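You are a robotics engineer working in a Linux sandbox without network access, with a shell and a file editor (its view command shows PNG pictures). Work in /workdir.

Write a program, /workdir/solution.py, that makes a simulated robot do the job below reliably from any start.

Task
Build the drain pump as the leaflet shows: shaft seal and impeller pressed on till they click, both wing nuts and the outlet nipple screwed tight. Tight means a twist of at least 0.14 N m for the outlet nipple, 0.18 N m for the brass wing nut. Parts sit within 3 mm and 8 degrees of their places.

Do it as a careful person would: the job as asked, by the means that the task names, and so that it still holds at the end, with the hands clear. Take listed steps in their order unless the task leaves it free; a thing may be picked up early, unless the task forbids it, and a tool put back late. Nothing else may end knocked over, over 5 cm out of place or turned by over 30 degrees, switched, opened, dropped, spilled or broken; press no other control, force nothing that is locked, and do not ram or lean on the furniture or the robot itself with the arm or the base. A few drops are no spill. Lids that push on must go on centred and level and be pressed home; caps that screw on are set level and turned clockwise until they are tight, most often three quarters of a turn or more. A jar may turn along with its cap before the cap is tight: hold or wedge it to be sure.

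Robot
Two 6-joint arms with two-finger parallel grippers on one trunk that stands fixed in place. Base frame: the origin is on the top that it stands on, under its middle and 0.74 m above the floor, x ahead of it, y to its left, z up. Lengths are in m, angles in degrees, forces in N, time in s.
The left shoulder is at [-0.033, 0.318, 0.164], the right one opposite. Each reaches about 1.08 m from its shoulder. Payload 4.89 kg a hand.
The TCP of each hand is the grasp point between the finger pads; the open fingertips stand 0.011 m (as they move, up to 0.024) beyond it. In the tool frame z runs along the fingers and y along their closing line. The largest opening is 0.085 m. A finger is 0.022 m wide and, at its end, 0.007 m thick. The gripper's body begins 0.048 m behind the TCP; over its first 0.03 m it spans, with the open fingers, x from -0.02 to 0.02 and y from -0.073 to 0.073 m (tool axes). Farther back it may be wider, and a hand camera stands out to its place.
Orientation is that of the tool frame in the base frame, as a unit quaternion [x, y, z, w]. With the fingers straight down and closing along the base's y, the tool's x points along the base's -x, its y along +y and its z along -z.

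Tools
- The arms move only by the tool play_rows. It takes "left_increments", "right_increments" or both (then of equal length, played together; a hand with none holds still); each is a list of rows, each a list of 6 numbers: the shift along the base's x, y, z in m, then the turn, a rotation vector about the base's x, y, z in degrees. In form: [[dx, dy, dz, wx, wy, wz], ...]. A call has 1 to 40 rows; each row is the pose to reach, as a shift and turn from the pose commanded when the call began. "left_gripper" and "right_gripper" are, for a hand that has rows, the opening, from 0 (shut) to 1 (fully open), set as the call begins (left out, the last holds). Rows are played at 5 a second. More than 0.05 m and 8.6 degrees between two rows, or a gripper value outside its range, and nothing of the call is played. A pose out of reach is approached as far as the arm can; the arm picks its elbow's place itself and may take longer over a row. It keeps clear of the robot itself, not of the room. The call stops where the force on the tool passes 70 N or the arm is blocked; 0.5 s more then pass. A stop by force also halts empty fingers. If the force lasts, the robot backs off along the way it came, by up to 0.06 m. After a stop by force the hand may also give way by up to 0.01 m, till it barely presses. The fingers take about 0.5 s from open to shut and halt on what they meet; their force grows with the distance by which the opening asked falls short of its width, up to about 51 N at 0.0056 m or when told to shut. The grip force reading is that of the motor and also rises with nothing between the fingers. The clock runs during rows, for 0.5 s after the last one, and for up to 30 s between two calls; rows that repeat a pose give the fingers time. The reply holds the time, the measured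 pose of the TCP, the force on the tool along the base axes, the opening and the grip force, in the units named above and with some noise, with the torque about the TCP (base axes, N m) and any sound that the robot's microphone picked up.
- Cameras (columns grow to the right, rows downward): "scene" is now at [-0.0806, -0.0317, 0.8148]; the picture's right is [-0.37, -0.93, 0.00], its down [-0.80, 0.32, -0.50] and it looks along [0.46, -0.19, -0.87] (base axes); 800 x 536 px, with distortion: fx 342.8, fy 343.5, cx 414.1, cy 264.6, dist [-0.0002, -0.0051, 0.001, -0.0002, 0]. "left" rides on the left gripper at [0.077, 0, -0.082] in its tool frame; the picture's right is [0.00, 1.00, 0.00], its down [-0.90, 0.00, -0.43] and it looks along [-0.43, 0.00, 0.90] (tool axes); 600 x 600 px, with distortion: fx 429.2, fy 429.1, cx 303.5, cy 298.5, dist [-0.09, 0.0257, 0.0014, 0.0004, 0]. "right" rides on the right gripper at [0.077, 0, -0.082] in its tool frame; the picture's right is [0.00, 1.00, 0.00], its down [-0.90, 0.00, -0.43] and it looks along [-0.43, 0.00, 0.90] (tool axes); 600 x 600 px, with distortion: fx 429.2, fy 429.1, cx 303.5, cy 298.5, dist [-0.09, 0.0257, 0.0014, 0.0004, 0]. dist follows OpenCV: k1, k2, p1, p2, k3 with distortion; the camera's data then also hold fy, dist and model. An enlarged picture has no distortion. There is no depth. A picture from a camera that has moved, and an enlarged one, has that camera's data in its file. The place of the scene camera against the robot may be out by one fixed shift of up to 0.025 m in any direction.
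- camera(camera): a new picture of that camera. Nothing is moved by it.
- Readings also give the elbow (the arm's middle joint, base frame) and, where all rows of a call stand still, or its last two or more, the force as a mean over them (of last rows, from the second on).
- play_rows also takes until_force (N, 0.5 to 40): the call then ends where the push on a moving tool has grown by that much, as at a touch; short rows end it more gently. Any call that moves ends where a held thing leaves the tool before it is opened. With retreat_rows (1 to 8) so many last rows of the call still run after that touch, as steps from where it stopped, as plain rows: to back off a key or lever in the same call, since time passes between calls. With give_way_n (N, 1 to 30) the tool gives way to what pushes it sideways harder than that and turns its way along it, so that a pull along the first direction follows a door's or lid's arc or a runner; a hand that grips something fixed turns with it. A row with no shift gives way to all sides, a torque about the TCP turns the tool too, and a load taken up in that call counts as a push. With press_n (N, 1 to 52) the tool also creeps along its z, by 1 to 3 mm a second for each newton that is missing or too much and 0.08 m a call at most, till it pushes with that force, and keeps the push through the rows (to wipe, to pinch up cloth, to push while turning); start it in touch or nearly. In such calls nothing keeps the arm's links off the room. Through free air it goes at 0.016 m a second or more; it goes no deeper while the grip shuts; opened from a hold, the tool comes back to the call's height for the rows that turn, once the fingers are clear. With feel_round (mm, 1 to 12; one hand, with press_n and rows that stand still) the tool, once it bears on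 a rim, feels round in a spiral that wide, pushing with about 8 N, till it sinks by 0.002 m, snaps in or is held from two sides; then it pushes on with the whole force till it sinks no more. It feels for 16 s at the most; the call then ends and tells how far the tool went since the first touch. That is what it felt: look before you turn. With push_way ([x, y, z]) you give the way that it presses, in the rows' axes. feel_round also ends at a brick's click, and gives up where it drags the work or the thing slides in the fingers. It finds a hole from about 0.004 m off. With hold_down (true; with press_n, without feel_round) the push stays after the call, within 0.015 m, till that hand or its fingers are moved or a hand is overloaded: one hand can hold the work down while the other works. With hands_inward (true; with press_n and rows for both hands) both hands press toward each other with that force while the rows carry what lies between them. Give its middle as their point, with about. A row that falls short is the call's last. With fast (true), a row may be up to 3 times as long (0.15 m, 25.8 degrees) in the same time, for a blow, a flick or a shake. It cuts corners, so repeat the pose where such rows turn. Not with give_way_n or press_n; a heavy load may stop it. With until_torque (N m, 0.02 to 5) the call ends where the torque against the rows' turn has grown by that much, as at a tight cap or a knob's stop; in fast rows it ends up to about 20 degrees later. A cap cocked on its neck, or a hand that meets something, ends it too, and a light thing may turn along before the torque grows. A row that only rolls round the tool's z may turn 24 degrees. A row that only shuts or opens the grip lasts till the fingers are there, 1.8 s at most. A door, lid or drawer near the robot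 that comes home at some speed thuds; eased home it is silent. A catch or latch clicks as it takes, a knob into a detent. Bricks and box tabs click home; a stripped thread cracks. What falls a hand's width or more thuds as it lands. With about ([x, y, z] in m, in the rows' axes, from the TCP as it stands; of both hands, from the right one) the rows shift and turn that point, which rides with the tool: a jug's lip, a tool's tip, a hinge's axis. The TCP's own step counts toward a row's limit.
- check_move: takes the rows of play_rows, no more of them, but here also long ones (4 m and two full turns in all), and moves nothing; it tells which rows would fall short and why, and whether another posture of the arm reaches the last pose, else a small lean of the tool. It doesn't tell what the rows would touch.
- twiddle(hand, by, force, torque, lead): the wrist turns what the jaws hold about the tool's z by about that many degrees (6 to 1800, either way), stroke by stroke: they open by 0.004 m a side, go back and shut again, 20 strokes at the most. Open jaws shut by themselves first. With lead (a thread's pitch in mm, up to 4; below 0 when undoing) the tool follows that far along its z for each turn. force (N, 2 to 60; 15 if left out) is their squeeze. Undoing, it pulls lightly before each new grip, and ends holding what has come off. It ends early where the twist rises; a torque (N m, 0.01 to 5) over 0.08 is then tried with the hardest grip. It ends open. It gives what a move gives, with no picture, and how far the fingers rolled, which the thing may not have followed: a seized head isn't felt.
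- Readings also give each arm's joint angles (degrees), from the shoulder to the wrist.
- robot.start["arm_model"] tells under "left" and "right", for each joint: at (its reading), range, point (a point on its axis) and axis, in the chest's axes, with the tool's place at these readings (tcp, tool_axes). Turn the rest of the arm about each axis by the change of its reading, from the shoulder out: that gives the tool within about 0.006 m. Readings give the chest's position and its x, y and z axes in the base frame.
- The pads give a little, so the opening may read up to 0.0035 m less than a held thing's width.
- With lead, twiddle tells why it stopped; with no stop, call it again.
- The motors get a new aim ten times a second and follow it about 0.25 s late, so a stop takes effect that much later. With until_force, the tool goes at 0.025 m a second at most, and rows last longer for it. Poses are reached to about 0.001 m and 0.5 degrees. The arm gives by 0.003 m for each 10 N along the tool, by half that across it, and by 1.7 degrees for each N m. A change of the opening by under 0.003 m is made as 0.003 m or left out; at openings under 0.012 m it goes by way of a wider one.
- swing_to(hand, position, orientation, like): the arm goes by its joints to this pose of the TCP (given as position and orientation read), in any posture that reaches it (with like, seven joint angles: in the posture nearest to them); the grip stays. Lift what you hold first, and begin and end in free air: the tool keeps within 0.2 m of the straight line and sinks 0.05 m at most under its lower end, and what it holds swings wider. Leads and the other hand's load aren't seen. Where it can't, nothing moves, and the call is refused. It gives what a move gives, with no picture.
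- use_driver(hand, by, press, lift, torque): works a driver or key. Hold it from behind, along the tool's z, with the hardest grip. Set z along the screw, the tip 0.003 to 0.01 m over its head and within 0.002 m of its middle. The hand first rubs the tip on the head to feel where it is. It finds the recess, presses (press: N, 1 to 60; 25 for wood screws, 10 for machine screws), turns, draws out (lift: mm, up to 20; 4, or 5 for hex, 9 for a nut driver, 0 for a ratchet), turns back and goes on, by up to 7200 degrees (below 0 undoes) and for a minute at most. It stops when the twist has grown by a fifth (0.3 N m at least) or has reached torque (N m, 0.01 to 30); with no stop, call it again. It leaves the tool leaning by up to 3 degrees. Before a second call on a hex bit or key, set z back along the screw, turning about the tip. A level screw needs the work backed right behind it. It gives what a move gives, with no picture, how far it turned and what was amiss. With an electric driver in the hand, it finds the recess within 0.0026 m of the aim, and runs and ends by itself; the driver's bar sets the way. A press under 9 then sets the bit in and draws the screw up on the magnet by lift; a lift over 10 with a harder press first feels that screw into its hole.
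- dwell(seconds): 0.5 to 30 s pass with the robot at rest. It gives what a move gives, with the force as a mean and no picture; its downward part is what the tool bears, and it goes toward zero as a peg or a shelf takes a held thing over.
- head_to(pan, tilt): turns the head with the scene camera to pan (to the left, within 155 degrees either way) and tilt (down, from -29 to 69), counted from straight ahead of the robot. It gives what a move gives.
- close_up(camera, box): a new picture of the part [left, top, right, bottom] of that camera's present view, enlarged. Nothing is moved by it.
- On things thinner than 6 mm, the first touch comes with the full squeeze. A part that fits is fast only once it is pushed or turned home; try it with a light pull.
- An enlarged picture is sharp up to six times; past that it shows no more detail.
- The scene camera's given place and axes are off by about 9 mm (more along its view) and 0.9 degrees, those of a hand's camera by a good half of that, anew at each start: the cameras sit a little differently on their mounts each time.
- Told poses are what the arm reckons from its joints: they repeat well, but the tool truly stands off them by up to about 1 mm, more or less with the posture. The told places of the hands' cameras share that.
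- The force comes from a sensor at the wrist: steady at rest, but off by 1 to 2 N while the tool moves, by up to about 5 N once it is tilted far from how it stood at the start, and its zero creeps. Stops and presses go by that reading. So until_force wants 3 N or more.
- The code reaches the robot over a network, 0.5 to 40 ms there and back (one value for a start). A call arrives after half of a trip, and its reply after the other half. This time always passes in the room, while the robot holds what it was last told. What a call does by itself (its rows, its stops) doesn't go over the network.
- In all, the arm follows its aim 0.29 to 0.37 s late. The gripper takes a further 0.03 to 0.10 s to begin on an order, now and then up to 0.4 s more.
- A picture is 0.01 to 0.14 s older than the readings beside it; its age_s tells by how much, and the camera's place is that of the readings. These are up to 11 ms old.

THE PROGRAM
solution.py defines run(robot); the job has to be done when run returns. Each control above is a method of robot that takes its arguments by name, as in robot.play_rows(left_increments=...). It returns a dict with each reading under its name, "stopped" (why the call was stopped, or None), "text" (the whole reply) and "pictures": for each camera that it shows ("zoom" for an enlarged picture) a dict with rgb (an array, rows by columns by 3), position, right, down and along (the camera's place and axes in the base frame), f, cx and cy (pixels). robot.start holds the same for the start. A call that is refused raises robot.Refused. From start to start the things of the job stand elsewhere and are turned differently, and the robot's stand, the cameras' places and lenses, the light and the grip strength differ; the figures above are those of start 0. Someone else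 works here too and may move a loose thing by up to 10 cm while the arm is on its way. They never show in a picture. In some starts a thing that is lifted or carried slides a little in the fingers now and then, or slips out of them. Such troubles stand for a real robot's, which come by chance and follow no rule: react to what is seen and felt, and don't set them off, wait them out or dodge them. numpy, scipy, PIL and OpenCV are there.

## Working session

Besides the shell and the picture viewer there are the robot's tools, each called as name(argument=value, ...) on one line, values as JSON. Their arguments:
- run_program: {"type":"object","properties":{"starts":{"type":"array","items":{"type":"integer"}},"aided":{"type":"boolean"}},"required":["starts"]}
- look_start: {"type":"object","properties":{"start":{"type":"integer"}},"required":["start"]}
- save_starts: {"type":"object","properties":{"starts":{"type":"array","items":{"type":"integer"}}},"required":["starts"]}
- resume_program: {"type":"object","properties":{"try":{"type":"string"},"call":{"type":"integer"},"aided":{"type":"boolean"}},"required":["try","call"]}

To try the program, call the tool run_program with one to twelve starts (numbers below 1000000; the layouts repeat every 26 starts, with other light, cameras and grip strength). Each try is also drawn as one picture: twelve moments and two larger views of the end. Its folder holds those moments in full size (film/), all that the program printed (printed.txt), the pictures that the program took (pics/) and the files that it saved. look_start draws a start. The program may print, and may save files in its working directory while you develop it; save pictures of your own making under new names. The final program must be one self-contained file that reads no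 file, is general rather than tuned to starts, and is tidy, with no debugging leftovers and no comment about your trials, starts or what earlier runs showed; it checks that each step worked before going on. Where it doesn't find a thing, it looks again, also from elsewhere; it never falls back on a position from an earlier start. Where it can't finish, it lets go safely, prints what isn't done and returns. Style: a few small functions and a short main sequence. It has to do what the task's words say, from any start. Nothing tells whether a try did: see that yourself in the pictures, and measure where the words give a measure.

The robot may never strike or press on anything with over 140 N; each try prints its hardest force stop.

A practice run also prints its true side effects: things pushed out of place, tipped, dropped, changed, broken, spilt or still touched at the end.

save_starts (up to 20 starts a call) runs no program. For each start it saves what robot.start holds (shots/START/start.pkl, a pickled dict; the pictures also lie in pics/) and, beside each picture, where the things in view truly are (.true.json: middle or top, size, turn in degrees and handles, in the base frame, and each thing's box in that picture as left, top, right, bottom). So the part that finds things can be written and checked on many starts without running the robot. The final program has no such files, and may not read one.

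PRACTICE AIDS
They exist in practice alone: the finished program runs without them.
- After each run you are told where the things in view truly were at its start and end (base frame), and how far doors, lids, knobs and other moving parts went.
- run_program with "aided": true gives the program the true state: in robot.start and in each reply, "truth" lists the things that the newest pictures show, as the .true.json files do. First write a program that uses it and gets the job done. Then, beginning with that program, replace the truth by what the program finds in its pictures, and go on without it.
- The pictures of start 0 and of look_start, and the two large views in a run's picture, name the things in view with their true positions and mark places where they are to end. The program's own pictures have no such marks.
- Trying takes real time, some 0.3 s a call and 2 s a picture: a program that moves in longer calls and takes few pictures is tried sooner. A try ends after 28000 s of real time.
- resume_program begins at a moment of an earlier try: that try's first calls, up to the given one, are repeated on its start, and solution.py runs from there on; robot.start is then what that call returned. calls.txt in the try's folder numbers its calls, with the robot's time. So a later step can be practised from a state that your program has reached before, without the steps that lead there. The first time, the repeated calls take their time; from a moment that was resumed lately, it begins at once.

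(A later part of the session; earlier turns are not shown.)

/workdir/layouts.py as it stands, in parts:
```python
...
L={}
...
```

```bash
cd /workdir && cat dev/kin.py | head -90; cat layouts.py; python3 -c "
from layouts import L
import numpy as np
for s in range(26):
    print(s, ' | '.join('%s %.2f,%.2f'%(t['name'].split()[-1][:4],t['centre'][0],t['centre'][1])+(' y%.0f'%t['yaw'] if t['name'].split()[-1] in ('motor','leaflet') else '') for t in sorted(L[s],key=lambda t:t['name'].split()[-1])))
"; cat runs/025_start7/printed.txt | tail -30; cat src/y.py
```

```text
import numpy as np
from scipy.spatial.transform import Rotation as Rot
UP = np.array([0.0, 0.0, 1.0])
UPPER, FORE, OFFSET, WRIST, TOOL = 0.425, 0.392, 0.134, 0.1, 0.242
SIDE={'left':-1.0,'right':1.0}
SH={'left':np.array([0.06,0.42,0.164]),'right':np.array([0.06,-0.42,0.164])}
LIM=np.array([[-170,170],[-95,112],[2,164],[-66,273],[-170,170],[-175,175]],float)
def frames(h,q):
    q=np.radians(np.atleast_2d(q)); s=SIDE[h]
    c=lambda a:a[:,None]
    out=np.stack([np.cos(s*q[:,0]),np.sin(s*q[:,0]),0*q[:,0]],1)
    side=s*np.cross(UP,out)
    lean=lambda a:c(np.sin(a))*out+c(np.cos(a))*UP
    up,fore=lean(q[:,1]),lean(q[:,1]+q[:,2])
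    a=q[:,1]+q[:,2]-q[:,3]
    link=lean(a+np.pi/2)
    z=c(np.cos(q[:,4]))*side+c(np.sin(q[:,4]))*lean(a+np.pi)
    n=np.cross(z,link)
    x=-c(np.cos(q[:,5]))*link-s*c(np.sin(q[:,5]))*n
    elbow=SH[h]+UPPER*up; w1=elbow+FORE*fore; w3=w1+OFFSET*side+WRIST*link
    return dict(side=side,up=up,fore=fore,link=link,elbow=elbow,w1=w1,w3=w3,p=w3+TOOL*z,R=np.stack([x,np.cross(z,x),z],2))
def ik(h,p,R,flip=False):
    p=np.atleast_2d(p); R=R.reshape(-1,3,3); s=SIDE[h]
    z=R[:,:,2]; x=R[:,:,0]
    w=p-TOOL*z-SH[h]
    with np.errstate(invalid='ignore'):
        head=np.arctan2(w[:,1],w[:,0])-s*np.arcsin(OFFSET/np.hypot(w[:,0],w[:,1]))
        out=np.stack([np.cos(head),np.sin(head),0*head],1); side=s*np.cross(UP,out)
        dot=lambda a,b:(a*b).sum(1)
        q6=np.arccos(dot(z,side))*(-1 if flip else 1)
        a=np.arctan2(-dot(z,out)/np.sin(q6),-z[:,2]/np.sin(q6))
        link=np.cos(a)[:,None]*out-np.sin(a)[:,None]*UP
        r,hh=dot(w-WRIST*link,out),(w-WRIST*link)[:,2]
        q4=np.arccos((r*r+hh*hh-UPPER**2-FORE**2)/(2*UPPER*FORE))
        q2=np.arctan2(r,hh)-np.arctan2(FORE*np.sin(q4),UPPER+FORE*np.cos(q4))
        q7=np.arctan2(-s*dot(x,np.cross(z,link)),-dot(x,link))
    q=np.degrees(np.stack([s*head,q2,q4,q2+q4-a,q6,q7],1))
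    q[:,0]=(q[:,0]+180)%360-180; q[:,3]=(q[:,3]+76)%360-76
    return q
def down(yaw):
    a=np.radians(yaw); c,s=np.cos(a),np.sin(a); o=0*a
    return np.moveaxis(np.array([[-c,-s,o],[-s,c,o],[o,o,o-1]]),[0,1],[-2,-1])
def caps(h,q,width=0.085):
    f=frames(h,q); S=SH[h]+0*f['side']; sd=f['side']; R=f['R']; p=f['p']
    T=lambda *v:p+R@np.array(v)
    w2=f['w1']+OFFSET*sd; z=R[:,:,2]
    C={'foot':(S-0.164*UP,S-0.15*UP,0.075),
       'base':(S-0.10*UP,S+0.02*UP,0.06),
       'shoulder':(S+0.038*sd,S+0.158*sd,0.06),
       'upper':(S+0.138*sd,S+0.138*sd+0.4*f['up'],0.05),
       'elbow':(f['elbow']+0.027*sd,f['elbow']+0.147*sd,0.055),
       'fore':(f['elbow']+0.007*sd+0.01*f['fore'],f['w1']+0.007*sd,0.038),
       'w1':(f['w1']-0.013*sd,f['w1']+0.127*sd,0.04),
       'w2':(w2-0.02*f['link'],f['w3'],0.04),
       'w3':(f['w3']-0.02*z,f['w3']+0.06*z,0.04),
       'palm':(T(0,0,-0.15),T(0,0,-0.1),0.04),
       'knuckle':(T(0,-0.05,-0.06),T(0,0.05,-0.06),0.02),
       'f1':(T(0,width/2+0.012,-0.05),T(0,width/2+0.004,0.005),0.011),
       'f2':(T(0,-width/2-0.012,-0.05),T(0,-width/2-0.004,0.005),0.011),
       'cam':(T(0.04,0,-0.12),T(0.082,0,-0.095),0.015)}
    return C
def segdist(a0,a1,b0,b1):
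    u,v,w=a1-a0,b1-b0,a0-b0
    d=lambda a,b:(a*b).sum(-1)
    A,B,C,D,E=d(u,u),d(u,v),d(v,v),d(u,w),d(v,w)
    s=np.clip((B*E-C*D)/(A*C-B*B+1e-12),0,1)
    t=np.clip((B*s+E)/(C+1e-12),0,1)
    s=np.clip((B*t-D)/(A+1e-12),0,1)
    return np.linalg.norm(w+s[...,None]*u-t[...,None]*v,axis=-1)
def joints(r,h): return np.delete(np.array(r[h+'_joint angles'],float),2)
import pickle,json,glob,numpy as np
L={}
for s in range(26):
    th={}
    for f in glob.glob(f'/workdir/shots/{s}/pics/*.true.json'):
        for x in json.load(open(f))['things']:
            th[(x['name'],tuple(x['centre']))]=x
    for f in glob.glob(f'/workdir/runs/00[89]_start{s}/survey.pkl'):
        for x in pickle.load(open(f,'rb'))[1]: th[(x['name'],tuple(x['centre']))]=x
    L[s]=list(th.values())
if __name__=='__main__':
    from PIL import Image, ImageDraw
    W=Image.new('RGB',(1400,1300),'white'); d=ImageDraw.Draw(W)
    P=lambda x,y:(500-y*1000,950-x*1000)
    col={'motor':'black','ring':'red','housing':'gray','ball':'orange','seal':'purple','impeller':'blue','nut':'olive','nipple':'green'}
    for c in ((0.06,0.42),(0.06,-0.42),(0,0)):
        for r in ((0.075,0.2,0.25) if c[0] else (0.05,)):
            u,v=P(*c); d.ellipse([u-r*1000,v-r*1000,u+r*1000,v+r*1000],outline='black')
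    for s in L:
        print(s,len(L[s]),end=' | ')
        for x in L[s]:
            n=x['name'].split()[-1]; c=x['centre']
            if n in col:
                u,v=P(c[0],c[1]); d.ellipse([u-4,v-4,u+4,v+4],fill=col[n]); d.text((u+5,v-5),str(s),fill=col[n])
            if n=='leaflet':
                a=np.radians(x['yaw']); e=np.array([np.cos(a),np.sin(a)])*0.21
                d.line([P(*(c[:2]+e)),P(*(c[:2]-e))],fill='lightgray')
    W.save('v/lay.png')
0 ball 0.30,-0.15 | boar 0.15,-0.13 | hous 0.65,-0.37 | impe 0.13,-0.32 | leaf 0.41,-0.04 y-43 | moto 0.35,-0.41 y48 | nipp 0.27,-0.27 | nut 0.52,-0.42 | nut 0.48,-0.58 | ring 0.14,-0.10 | seal 0.08,-0.05
1 ball 0.16,0.02 | hous 0.66,-0.45 | impe 0.16,-0.25 | leaf 0.48,-0.11 y-44 | moto 0.34,-0.41 y113 | nipp 0.26,-0.31 | nut 0.41,-0.61 | nut 0.47,-0.57 | ring 0.08,-0.12 | seal 0.33,-0.20
2 ball 0.07,-0.28 | boar 0.21,-0.03 | hous 0.52,-0.48 | impe 0.18,-0.25 | leaf 0.50,-0.17 y-47 | moto 0.31,-0.34 y-43 | nipp 0.14,-0.33 | nut 0.57,-0.63 | nut 0.32,-0.48 | ring 0.18,-0.01 | seal 0.02,-0.22
3 ball 0.10,-0.11 | boar 0.18,-0.18 | hous 0.65,-0.38 | impe 0.26,-0.27 | leaf 0.41,-0.09 y-42 | moto 0.26,-0.52 y-168 | nipp 0.53,-0.51 | nut 0.36,-0.33 | nut 0.37,-0.47 | ring 0.16,-0.15 | seal 0.29,-0.37
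4 ball 0.14,-0.12 | hous 0.01,0.15 | impe 0.08,-0.18 | moto 0.22,0.00 y109 | nipp 0.13,0.21 | nut 0.03,0.28 | nut 0.19,0.14 | ring -0.05,-0.22 | seal 0.13,0.12
5 ball 0.26,-0.13 | hous 0.60,-0.57 | impe 0.20,-0.31 | leaf 0.52,-0.18 y-40 | moto 0.30,-0.38 y29 | nipp 0.41,-0.30 | nut 0.41,-0.42 | nut 0.45,-0.47 | ring 0.10,-0.20 | seal 0.30,-0.03
6 ball 0.25,-0.08 | boar 0.17,-0.11 | hous 0.71,-0.51 | impe 0.00,-0.20 | leaf 0.46,-0.09 y-42 | moto 0.30,-0.25 y129 | nipp 0.34,-0.41 | nut 0.49,-0.55 | nut 0.53,-0.39 | ring 0.15,-0.09 | seal 0.20,0.01
7 ball 0.22,-0.18 | hous 0.52,-0.53 | impe 0.32,-0.28 | leaf 0.48,-0.13 y-41 | moto 0.35,-0.42 y39 | nipp 0.37,-0.57 | nut 0.47,-0.37 | nut 0.41,-0.65 | ring 0.10,-0.07 | seal 0.18,0.02
8 ball 0.28,-0.21 | boar 0.18,-0.04 | hous 0.56,-0.69 | impe 0.38,-0.26 | leaf 0.47,-0.09 y-43 | moto 0.17,-0.29 y-38 | nipp 0.47,-0.39 | nut 0.36,-0.53 | nut 0.33,-0.61 | ring 0.16,-0.01 | seal 0.03,-0.29
9 ball 0.05,-0.07 | boar 0.16,-0.05 | hous 0.71,-0.49 | impe 0.26,-0.23 | leaf 0.52,-0.18 y-47 | moto 0.33,-0.36 y132 | nipp 0.46,-0.35 | nut 0.48,-0.42 | nut 0.54,-0.50 | ring 0.13,-0.04 | seal 0.29,-0.17
10 ball 0.10,-0.04 | hous 0.17,0.30 | impe 0.17,-0.10 | moto 0.20,0.08 y-93 | nipp 0.07,0.13 | nut 0.10,0.02 | nut 0.04,0.28 | ring -0.03,-0.26 | seal 0.27,-0.13
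11 ball -0.11,-0.01 | hous 0.37,-0.29 | impe -0.09,-0.22 | leaf 0.32,0.05 y-51 | moto 0.14,-0.28 y-106 | nipp 0.07,-0.15 | nut 0.26,-0.14 | nut 0.26,-0.38 | ring -0.04,0.18 | seal 0.07,0.03
12 ball 0.10,0.00 | hous 0.44,-0.55 | impe 0.46,-0.35 | leaf 0.50,-0.12 y-48 | moto 0.24,-0.42 y75 | nipp 0.55,-0.41 | nut 0.72,-0.58 | nut 0.57,-0.49 | ring 0.16,-0.19 | seal 0.27,-0.15
13 ball 0.14,-0.29 | hous 0.59,-0.35 | impe 0.16,-0.04 | leaf 0.41,-0.03 y-48 | moto 0.23,-0.17 y-34 | nipp 0.21,-0.42 | nut 0.11,-0.25 | nut 0.43,-0.40 | ring 0.06,0.14 | seal 0.09,-0.14
14 ball 0.13,-0.27 | hous 0.71,-0.51 | impe 0.28,-0.35 | leaf 0.49,-0.15 y-44 | moto 0.38,-0.49 y-21 | nipp 0.54,-0.53 | nut 0.34,-0.32 | nut 0.43,-0.71 | ring 0.09,-0.07 | seal 0.23,-0.14
15 ball 0.08,-0.13 | hous 0.56,-0.55 | impe 0.28,0.09 | leaf 0.47,-0.14 y-43 | moto 0.30,-0.28 y-157 | nipp 0.20,-0.40 | nut 0.44,-0.48 | nut 0.52,-0.72 | ring 0.12,-0.06 | seal 0.13,-0.31
16 ball 0.27,-0.23 | boar 0.16,-0.11 | hous 0.58,-0.57 | impe 0.06,-0.30 | leaf 0.52,-0.15 y-40 | moto 0.38,-0.54 y49 | nipp 0.67,-0.42 | nut 0.28,-0.28 | nut 0.38,-0.33 | ring 0.13,-0.10 | seal 0.28,-0.38
17 ball 0.31,-0.16 | hous 0.58,-0.47 | impe 0.19,-0.26 | leaf 0.47,-0.11 y-42 | moto 0.26,-0.41 y144 | nipp 0.66,-0.59 | nut 0.44,-0.34 | nut 0.38,-0.62 | ring 0.07,-0.10 | seal 0.20,-0.17
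18 ball 0.41,-0.31 | boar 0.17,-0.11 | hous 0.68,-0.45 | impe 0.09,-0.18 | leaf 0.51,-0.15 y-35 | moto 0.23,-0.31 y-145 | nipp 0.57,-0.55 | nut 0.49,-0.49 | nut 0.34,-0.45 | ring 0.16,-0.09 | seal 0.43,-0.36
19 ball 0.26,-0.44 | boar 0.16,-0.06 | hous 0.66,-0.52 | impe 0.09,-0.23 | leaf 0.52,-0.16 y-41 | moto 0.21,-0.34 y-106 | nipp 0.60,-0.61 | nut 0.48,-0.41 | nut 0.32,-0.40 | ring 0.13,-0.06 | seal 0.21,-0.18
20 ball 0.15,0.01 | boar 0.18,-0.10 | hous 0.51,-0.40 | impe 0.18,-0.21 | leaf 0.50,-0.11 y-45 | moto 0.32,-0.33 y59 | nipp 0.36,-0.64 | nut 0.69,-0.56 | nut 0.29,-0.52 | ring 0.16,-0.08 | seal 0.24,-0.19
21 ball 0.24,-0.06 | boar 0.17,-0.11 | hous 0.71,-0.43 | impe -0.04,-0.29 | leaf 0.52,-0.15 y-41 | moto 0.25,-0.39 y-81 | nipp 0.29,-0.59 | nut 0.54,-0.45 | nut 0.40,-0.43 | ring 0.15,-0.09 | seal 0.24,-0.23
22 ball 0.29,-0.20 | hous 0.62,-0.54 | impe 0.13,-0.23 | leaf 0.51,-0.17 y-43 | moto 0.32,-0.35 y-163 | nipp 0.47,-0.49 | nut 0.47,-0.73 | nut 0.66,-0.67 | ring 0.16,-0.09 | seal 0.05,-0.16
23 ball 0.23,-0.13 | boar 0.20,-0.15 | hous 0.45,-0.50 | impe 0.19,-0.33 | leaf 0.50,-0.10 y-42 | moto 0.35,-0.29 y106 | nipp 0.45,-0.64 | nut 0.53,-0.70 | nut 0.60,-0.64 | ring 0.17,-0.14 | seal 0.27,-0.37
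24 ball 0.30,-0.15 | boar 0.15,-0.08 | hous 0.63,-0.53 | impe 0.04,-0.13 | leaf 0.50,-0.12 y-42 | moto 0.34,-0.31 y165 | nipp 0.45,-0.47 | nut 0.23,-0.24 | nut 0.39,-0.69 | ring 0.12,-0.07 | seal 0.14,-0.30
25 ball 0.11,0.01 | hous 0.69,-0.46 | impe 0.01,-0.31 | leaf 0.48,-0.10 y-43 | moto 0.22,-0.37 y-124 | nipp 0.39,-0.52 | nut 0.45,-0.58 | nut 0.58,-0.56 | ring 0.24,-0.13 | seal 0.30,-0.51
  seen motor_table (347.8 -416.3 0.0 | 39.1 lean 0.0) share 0.91
down      t=18 (348.0 -416.8 88.7 | -140.7 lean 0.1) w=73.3 g=0 F=[0.1 0.  0.2] T=[0.01 0.01 0.  ]  
grip      t=20 (347.5 -416.5 88.5 | -141.0 lean 0.2) w=46.7 g=39 F=[-1.4  1.   0.4] T=[-0.08 -0.13  0.11]  
lift      t=22 (347.1 -416.7 148.2 | -141.0 lean 0.2) w=46.7 g=39 F=[-0.2 -0.2 -9.8] T=[ 0.03  0.02 -0.01]  
  expect (347.3 -416.4 59.7 | 39.1 lean 0.0)
  seen motor_held (347.4 -416.6 60.4 | 39.1 lean 0.1) share 0.85
   truth drain pump motor [0.347, -0.416, 0.115] [0.06, 0.171] 39.0 0
weigh     t=24 (347.1 -416.7 148.1 | -141.0 lean 0.2) w=46.7 g=40 F=[  0.   -0.3 -10. ] T=[ 0.04  0.03 -0.01]  
over      t=28 (270.3 -620.2 148.0 | -80.0 lean 0.2) w=46.7 g=39 F=[ 0.3  0.  -9.3] T=[-0.01  0.07  0.01]  
set       t=32 (269.5 -620.4 88.4 | -80.2 lean 0.5) w=46.7 g=39 F=[-0.1 -0.3 -9.1] T=[0.03 0.01 0.  ] stopped in row 8 (right hand): the force on the tool changed by as much as was asked; the commanded pose now lies on the row's line, as far along as the tool got 
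   truth drain pump motor [0.269, -0.62, 0.056] [0.0, 0.111] 100.0 0
def run(robot):
    R,L,motor=begin(robot)
    t,held=pick(R,'motor',0.0665,0.0474,radius=0.09,turns=(0,180),thing=motor)
    R.play(np.zeros((4,6))); say(R,'weigh')
    goal=frame((0.27,-0.62,0.0),(0,0,100))@inv(held)
    R.line(rise(0.06)@goal,0.015); say(R,'over'); R.line(rise(0.004)@goal,0.01); R.lift(-0.008,0.001,until_force=6); say(R,'set')
    R.grip(0.08); R.lift(0.12); R.look(); tell(R,'motor')
```

View /workdir/start0/pics/000_scene.png

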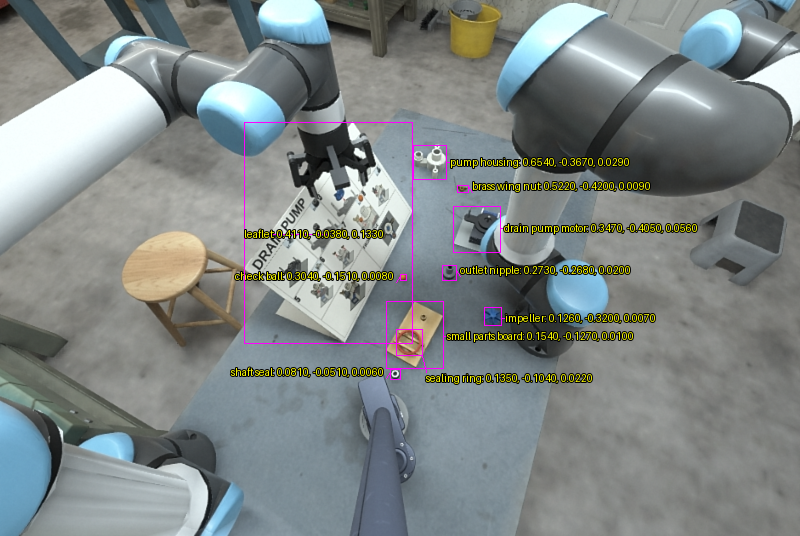

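```bash
cd /workdir && python3 -c "
import pickle,cv2,numpy as np
for s,d in ((3,'008'),(11,'008'),(4,'009')):
    S,T=pickle.load(open(f'runs/{d}_start{s}/survey.pkl','rb'))
    ims=[]
    for k,p,r in S:
        print(k,p['rgb'].shape,round(p['f']),np.round(p['position'],2), [x for x in p if x not in ('rgb','position','right','down','along','f','cx','cy')])
        im=p['rgb']; h=400; im=cv2.resize(im,(int(im.shape[1]*h/im.shape[0]),h)); o=np.zeros((400,600,3),np.uint8); o[:,:min(600,im.shape[1])]=im[:,:600]; ims.append(o)
    while len(ims)%3: ims.append(0*ims[0])
    cv2.imwrite(f'v/sv{s}.png',np.vstack([np.hstack(ims[i:i+3]) for i in range(0,len(ims),3)])[...,::-1])
print(T)
"; cat runs/008_start3/*.py 2>/dev/null | head -60; ls runs/008_start3
```

```text
scene (536, 800, 3) 392 [-0.1  -0.03  0.8 ] ['fy', 'dist', 'model', 'age_s']
zoom (538, 800, 3) 920 [-0.1  -0.03  0.8 ] ['age_s']
zoom (538, 800, 3) 920 [-0.1  -0.03  0.8 ] ['age_s']
zoom (538, 800, 3) 922 [-0.1  -0.03  0.8 ] ['age_s']
zoom (538, 800, 3) 922 [-0.1  -0.03  0.8 ] ['age_s']
right (600, 600, 3) 429 [ 0.11 -0.84  0.47] ['fy', 'dist', 'model', 'age_s']
right (600, 600, 3) 429 [ 0.12 -0.73  0.47] ['fy', 'dist', 'model', 'age_s']
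right (600, 600, 3) 429 [ 0.22 -0.74  0.47] ['fy', 'dist', 'model', 'age_s']
right (600, 600, 3) 429 [ 0.22 -0.84  0.47] ['fy', 'dist', 'model', 'age_s']
left (600, 600, 3) 429 [ 0.33 -0.01  0.47] ['fy', 'dist', 'model', 'age_s']
left (600, 600, 3) 429 [ 0.32 -0.11  0.47] ['fy', 'dist', 'model', 'age_s']
scene (536, 800, 3) 350 [-0.1  -0.03  0.8 ] ['fy', 'dist', 'model', 'age_s']
zoom (538, 800, 3) 820 [-0.1  -0.03  0.8 ] ['age_s']
zoom (538, 800, 3) 820 [-0.1  -0.03  0.8 ] ['age_s']
zoom (538, 800, 3) 822 [-0.1  -0.03  0.8 ] ['age_s']
zoom (538, 800, 3) 822 [-0.1  -0.03  0.8 ] ['age_s']
right (600, 600, 3) 429 [ 0.47 -0.34  0.47] ['fy', 'dist', 'model', 'age_s']
right (600, 600, 3) 429 [ 0.36 -0.34  0.47] ['fy', 'dist', 'model', 'age_s']
right (600, 600, 3) 429 [ 0.36 -0.23  0.47] ['fy', 'dist', 'model', 'age_s']
right (600, 600, 3) 429 [ 0.47 -0.23  0.47] ['fy', 'dist', 'model', 'age_s']
left (600, 600, 3) 429 [ 0.41 -0.01  0.47] ['fy', 'dist', 'model', 'age_s']
left (600, 600, 3) 429 [ 0.41 -0.11  0.47] ['fy', 'dist', 'model', 'age_s']
scene (536, 800, 3) 413 [-0.1  -0.03  0.8 ] ['fy', 'dist', 'model', 'age_s']
zoom (538, 800, 3) 969 [-0.1  -0.03  0.8 ] ['age_s']
zoom (538, 800, 3) 969 [-0.1  -0.03  0.8 ] ['age_s']
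zoom (538, 800, 3) 971 [-0.1  -0.03  0.8 ] ['age_s']
zoom (538, 800, 3) 971 [-0.1  -0.03  0.8 ] ['age_s']
right (600, 600, 3) 429 [ 0.32 -0.09  0.47] ['fy', 'dist', 'model', 'age_s']
right (600, 600, 3) 429 [ 0.24 -0.16  0.47] ['fy', 'dist', 'model', 'age_s']
right (600, 600, 3) 429 [ 0.17 -0.08  0.47] ['fy', 'dist', 'model', 'age_s']
right (600, 600, 3) 429 [ 0.25 -0.01  0.47] ['fy', 'dist', 'model', 'age_s']
left (600, 600, 3) 429 [0.38 0.5  0.47] ['fy', 'dist', 'model', 'age_s']
left (600, 600, 3) 429 [0.47 0.48 0.47] ['fy', 'dist', 'model', 'age_s']
[{'name': 'drain pump motor', 'centre': [0.216, 0.003, 0.056], 'size': [0.14, 0.11, 0.111], 'yaw': 109.0, 'tilt': 0, 'foot_top_z': [0.0, 0.111]}, {'name': 'sealing ring', 'centre': [-0.047, -0.217, 0.022], 'size': [0.058, 0.058, 0.005], 'yaw': 86.0, 'tilt': 0, 'foot_top_z': [0.019, 0.024]}, {'name': 'pump housing', 'centre': [0.008, 0.147, 0.029], 'size': [0.12, 0.101, 0.058], 'yaw': -113.0, 'tilt': 0, 'foot_top_z': [0.0, 0.058]}, {'name': 'check ball', 'centre': [0.139, -0.119, 0.008], 'size': [0.016, 0.016, 0.016], 'yaw': -85.0, 'tilt': 0, 'foot_top_z': [0.0, 0.016]}, {'name': 'shaft seal', 'centre': [0.132, 0.116, 0.006], 'size': [0.02, 0.02, 0.012], 'yaw': 4.0, 'tilt': 0, 'foot_top_z': [0.0, 0.012]}, {'name': 'impeller', 'centre': [0.078, -0.182, 0.007], 'size': [0.042, 0.042, 0.014], 'yaw': 168.0, 'tilt': 0, 'foot_top_z': [0.0, 0.014]}, {'name': 'brass wing nut', 'centre': [0.031, 0.283, 0.009], 'size': [0.032, 0.015, 0.018], 'yaw': -79.0, 'tilt': 0, 'foot_top_z': [0.0, 0.018]}, {'name': 'brass wing nut', 'centre': [0.194, 0.14, 0.009], 'size': [0.032, 0.015, 0.018], 'yaw': 52.0, 'tilt': 0, 'foot_top_z': [0.0, 0.018]}, {'name': 'outlet nipple', 'centre': [0.126, 0.213, 0.02], 'size': [0.034, 0.034, 0.04], 'yaw': 129.0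, 'tilt': 0, 'foot_top_z': [0.0, 0.04]}]
import numpy as np
from scipy.spatial.transform import Rotation as Rot
UP = np.array([0.0, 0.0, 1.0])
UPPER, FORE, OFFSET, WRIST, TOOL = 0.425, 0.392, 0.134, 0.1, 0.242
SIDE={'left':-1.0,'right':1.0}
SH={'left':np.array([0.06,0.42,0.164]),'right':np.array([0.06,-0.42,0.164])}
LIM=np.array([[-170,170],[-95,112],[2,164],[-66,273],[-170,170],[-175,175]],float)
def frames(h,q):
    q=np.radians(np.atleast_2d(q)); s=SIDE[h]
    c=lambda a:a[:,None]
    out=np.stack([np.cos(s*q[:,0]),np.sin(s*q[:,0]),0*q[:,0]],1)
    side=s*np.cross(UP,out)
    lean=lambda a:c(np.sin(a))*out+c(np.cos(a))*UP
    up,fore=lean(q[:,1]),lean(q[:,1]+q[:,2])
    a=q[:,1]+q[:,2]-q[:,3]
    link=lean(a+np.pi/2)
    z=c(np.cos(q[:,4]))*side+c(np.sin(q[:,4]))*lean(a+np.pi)
    n=np.cross(z,link)
    x=-c(np.cos(q[:,5]))*link-s*c(np.sin(q[:,5]))*n
    elbow=SH[h]+UPPER*up; w1=elbow+FORE*fore; w3=w1+OFFSET*side+WRIST*link
    return dict(side=side,up=up,fore=fore,link=link,elbow=elbow,w1=w1,w3=w3,p=w3+TOOL*z,R=np.stack([x,np.cross(z,x),z],2))
def ik(h,p,R,flip=False):
    p=np.atleast_2d(p); R=R.reshape(-1,3,3); s=SIDE[h]
    z=R[:,:,2]; x=R[:,:,0]
    w=p-TOOL*z-SH[h]
    with np.errstate(invalid='ignore'):
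        head=np.arctan2(w[:,1],w[:,0])-s*np.arcsin(OFFSET/np.hypot(w[:,0],w[:,1]))
        out=np.stack([np.cos(head),np.sin(head),0*head],1); side=s*np.cross(UP,out)
        dot=lambda a,b:(a*b).sum(1)
        q6=np.arccos(dot(z,side))*(-1 if flip else 1)
        a=np.arctan2(-dot(z,out)/np.sin(q6),-z[:,2]/np.sin(q6))
        link=np.cos(a)[:,None]*out-np.sin(a)[:,None]*UP
        r,hh=dot(w-WRIST*link,out),(w-WRIST*link)[:,2]
        q4=np.arccos((r*r+hh*hh-UPPER**2-FORE**2)/(2*UPPER*FORE))
        q2=np.arctan2(r,hh)-np.arctan2(FORE*np.sin(q4),UPPER+FORE*np.cos(q4))
        q7=np.arctan2(-s*dot(x,np.cross(z,link)),-dot(x,link))
    q=np.degrees(np.stack([s*head,q2,q4,q2+q4-a,q6,q7],1))
    q[:,0]=(q[:,0]+180)%360-180; q[:,3]=(q[:,3]+76)%360-76
    return q
def down(yaw):
    a=np.radians(yaw); c,s=np.cos(a),np.sin(a); o=0*a
    return np.moveaxis(np.array([[-c,-s,o],[-s,c,o],[o,o,o-1]]),[0,1],[-2,-1])
def caps(h,q,width=0.085):
    f=frames(h,q); S=SH[h]+0*f['side']; sd=f['side']; R=f['R']; p=f['p']
    T=lambda *v:p+R@np.array(v)
    w2=f['w1']+OFFSET*sd; z=R[:,:,2]
    C={'foot':(S-0.164*UP,S-0.15*UP,0.075),
       'base':(S-0.10*UP,S+0.02*UP,0.06),
       'shoulder':(S+0.038*sd,S+0.158*sd,0.06),
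       'upper':(S+0.138*sd,S+0.138*sd+0.4*f['up'],0.05),
       'elbow':(f['elbow']+0.027*sd,f['elbow']+0.147*sd,0.055),
       'fore':(f['elbow']+0.007*sd+0.01*f['fore'],f['w1']+0.007*sd,0.038),
       'w1':(f['w1']-0.013*sd,f['w1']+0.127*sd,0.04),
       'w2':(w2-0.02*f['link'],f['w3'],0.04),
       'w3':(f['w3']-0.02*z,f['w3']+0.06*z,0.04),
       'palm':(T(0,0,-0.15),T(0,0,-0.1),0.04),
       'knuckle':(T(0,-0.05,-0.06),T(0,0.05,-0.06),0.02),
       'f1':(T(0,width/2+0.012,-0.05),T(0,width/2+0.004,0.005),0.011),
       'f2':(T(0,-width/2-0.012,-0.05),T(0,-width/2-0.004,0.005),0.011),
       'cam':(T(0.04,0,-0.12),T(0.082,0,-0.095),0.015)}
calls.txt
film
film.png
pics
printed.txt
solution.py
survey.pkl
```

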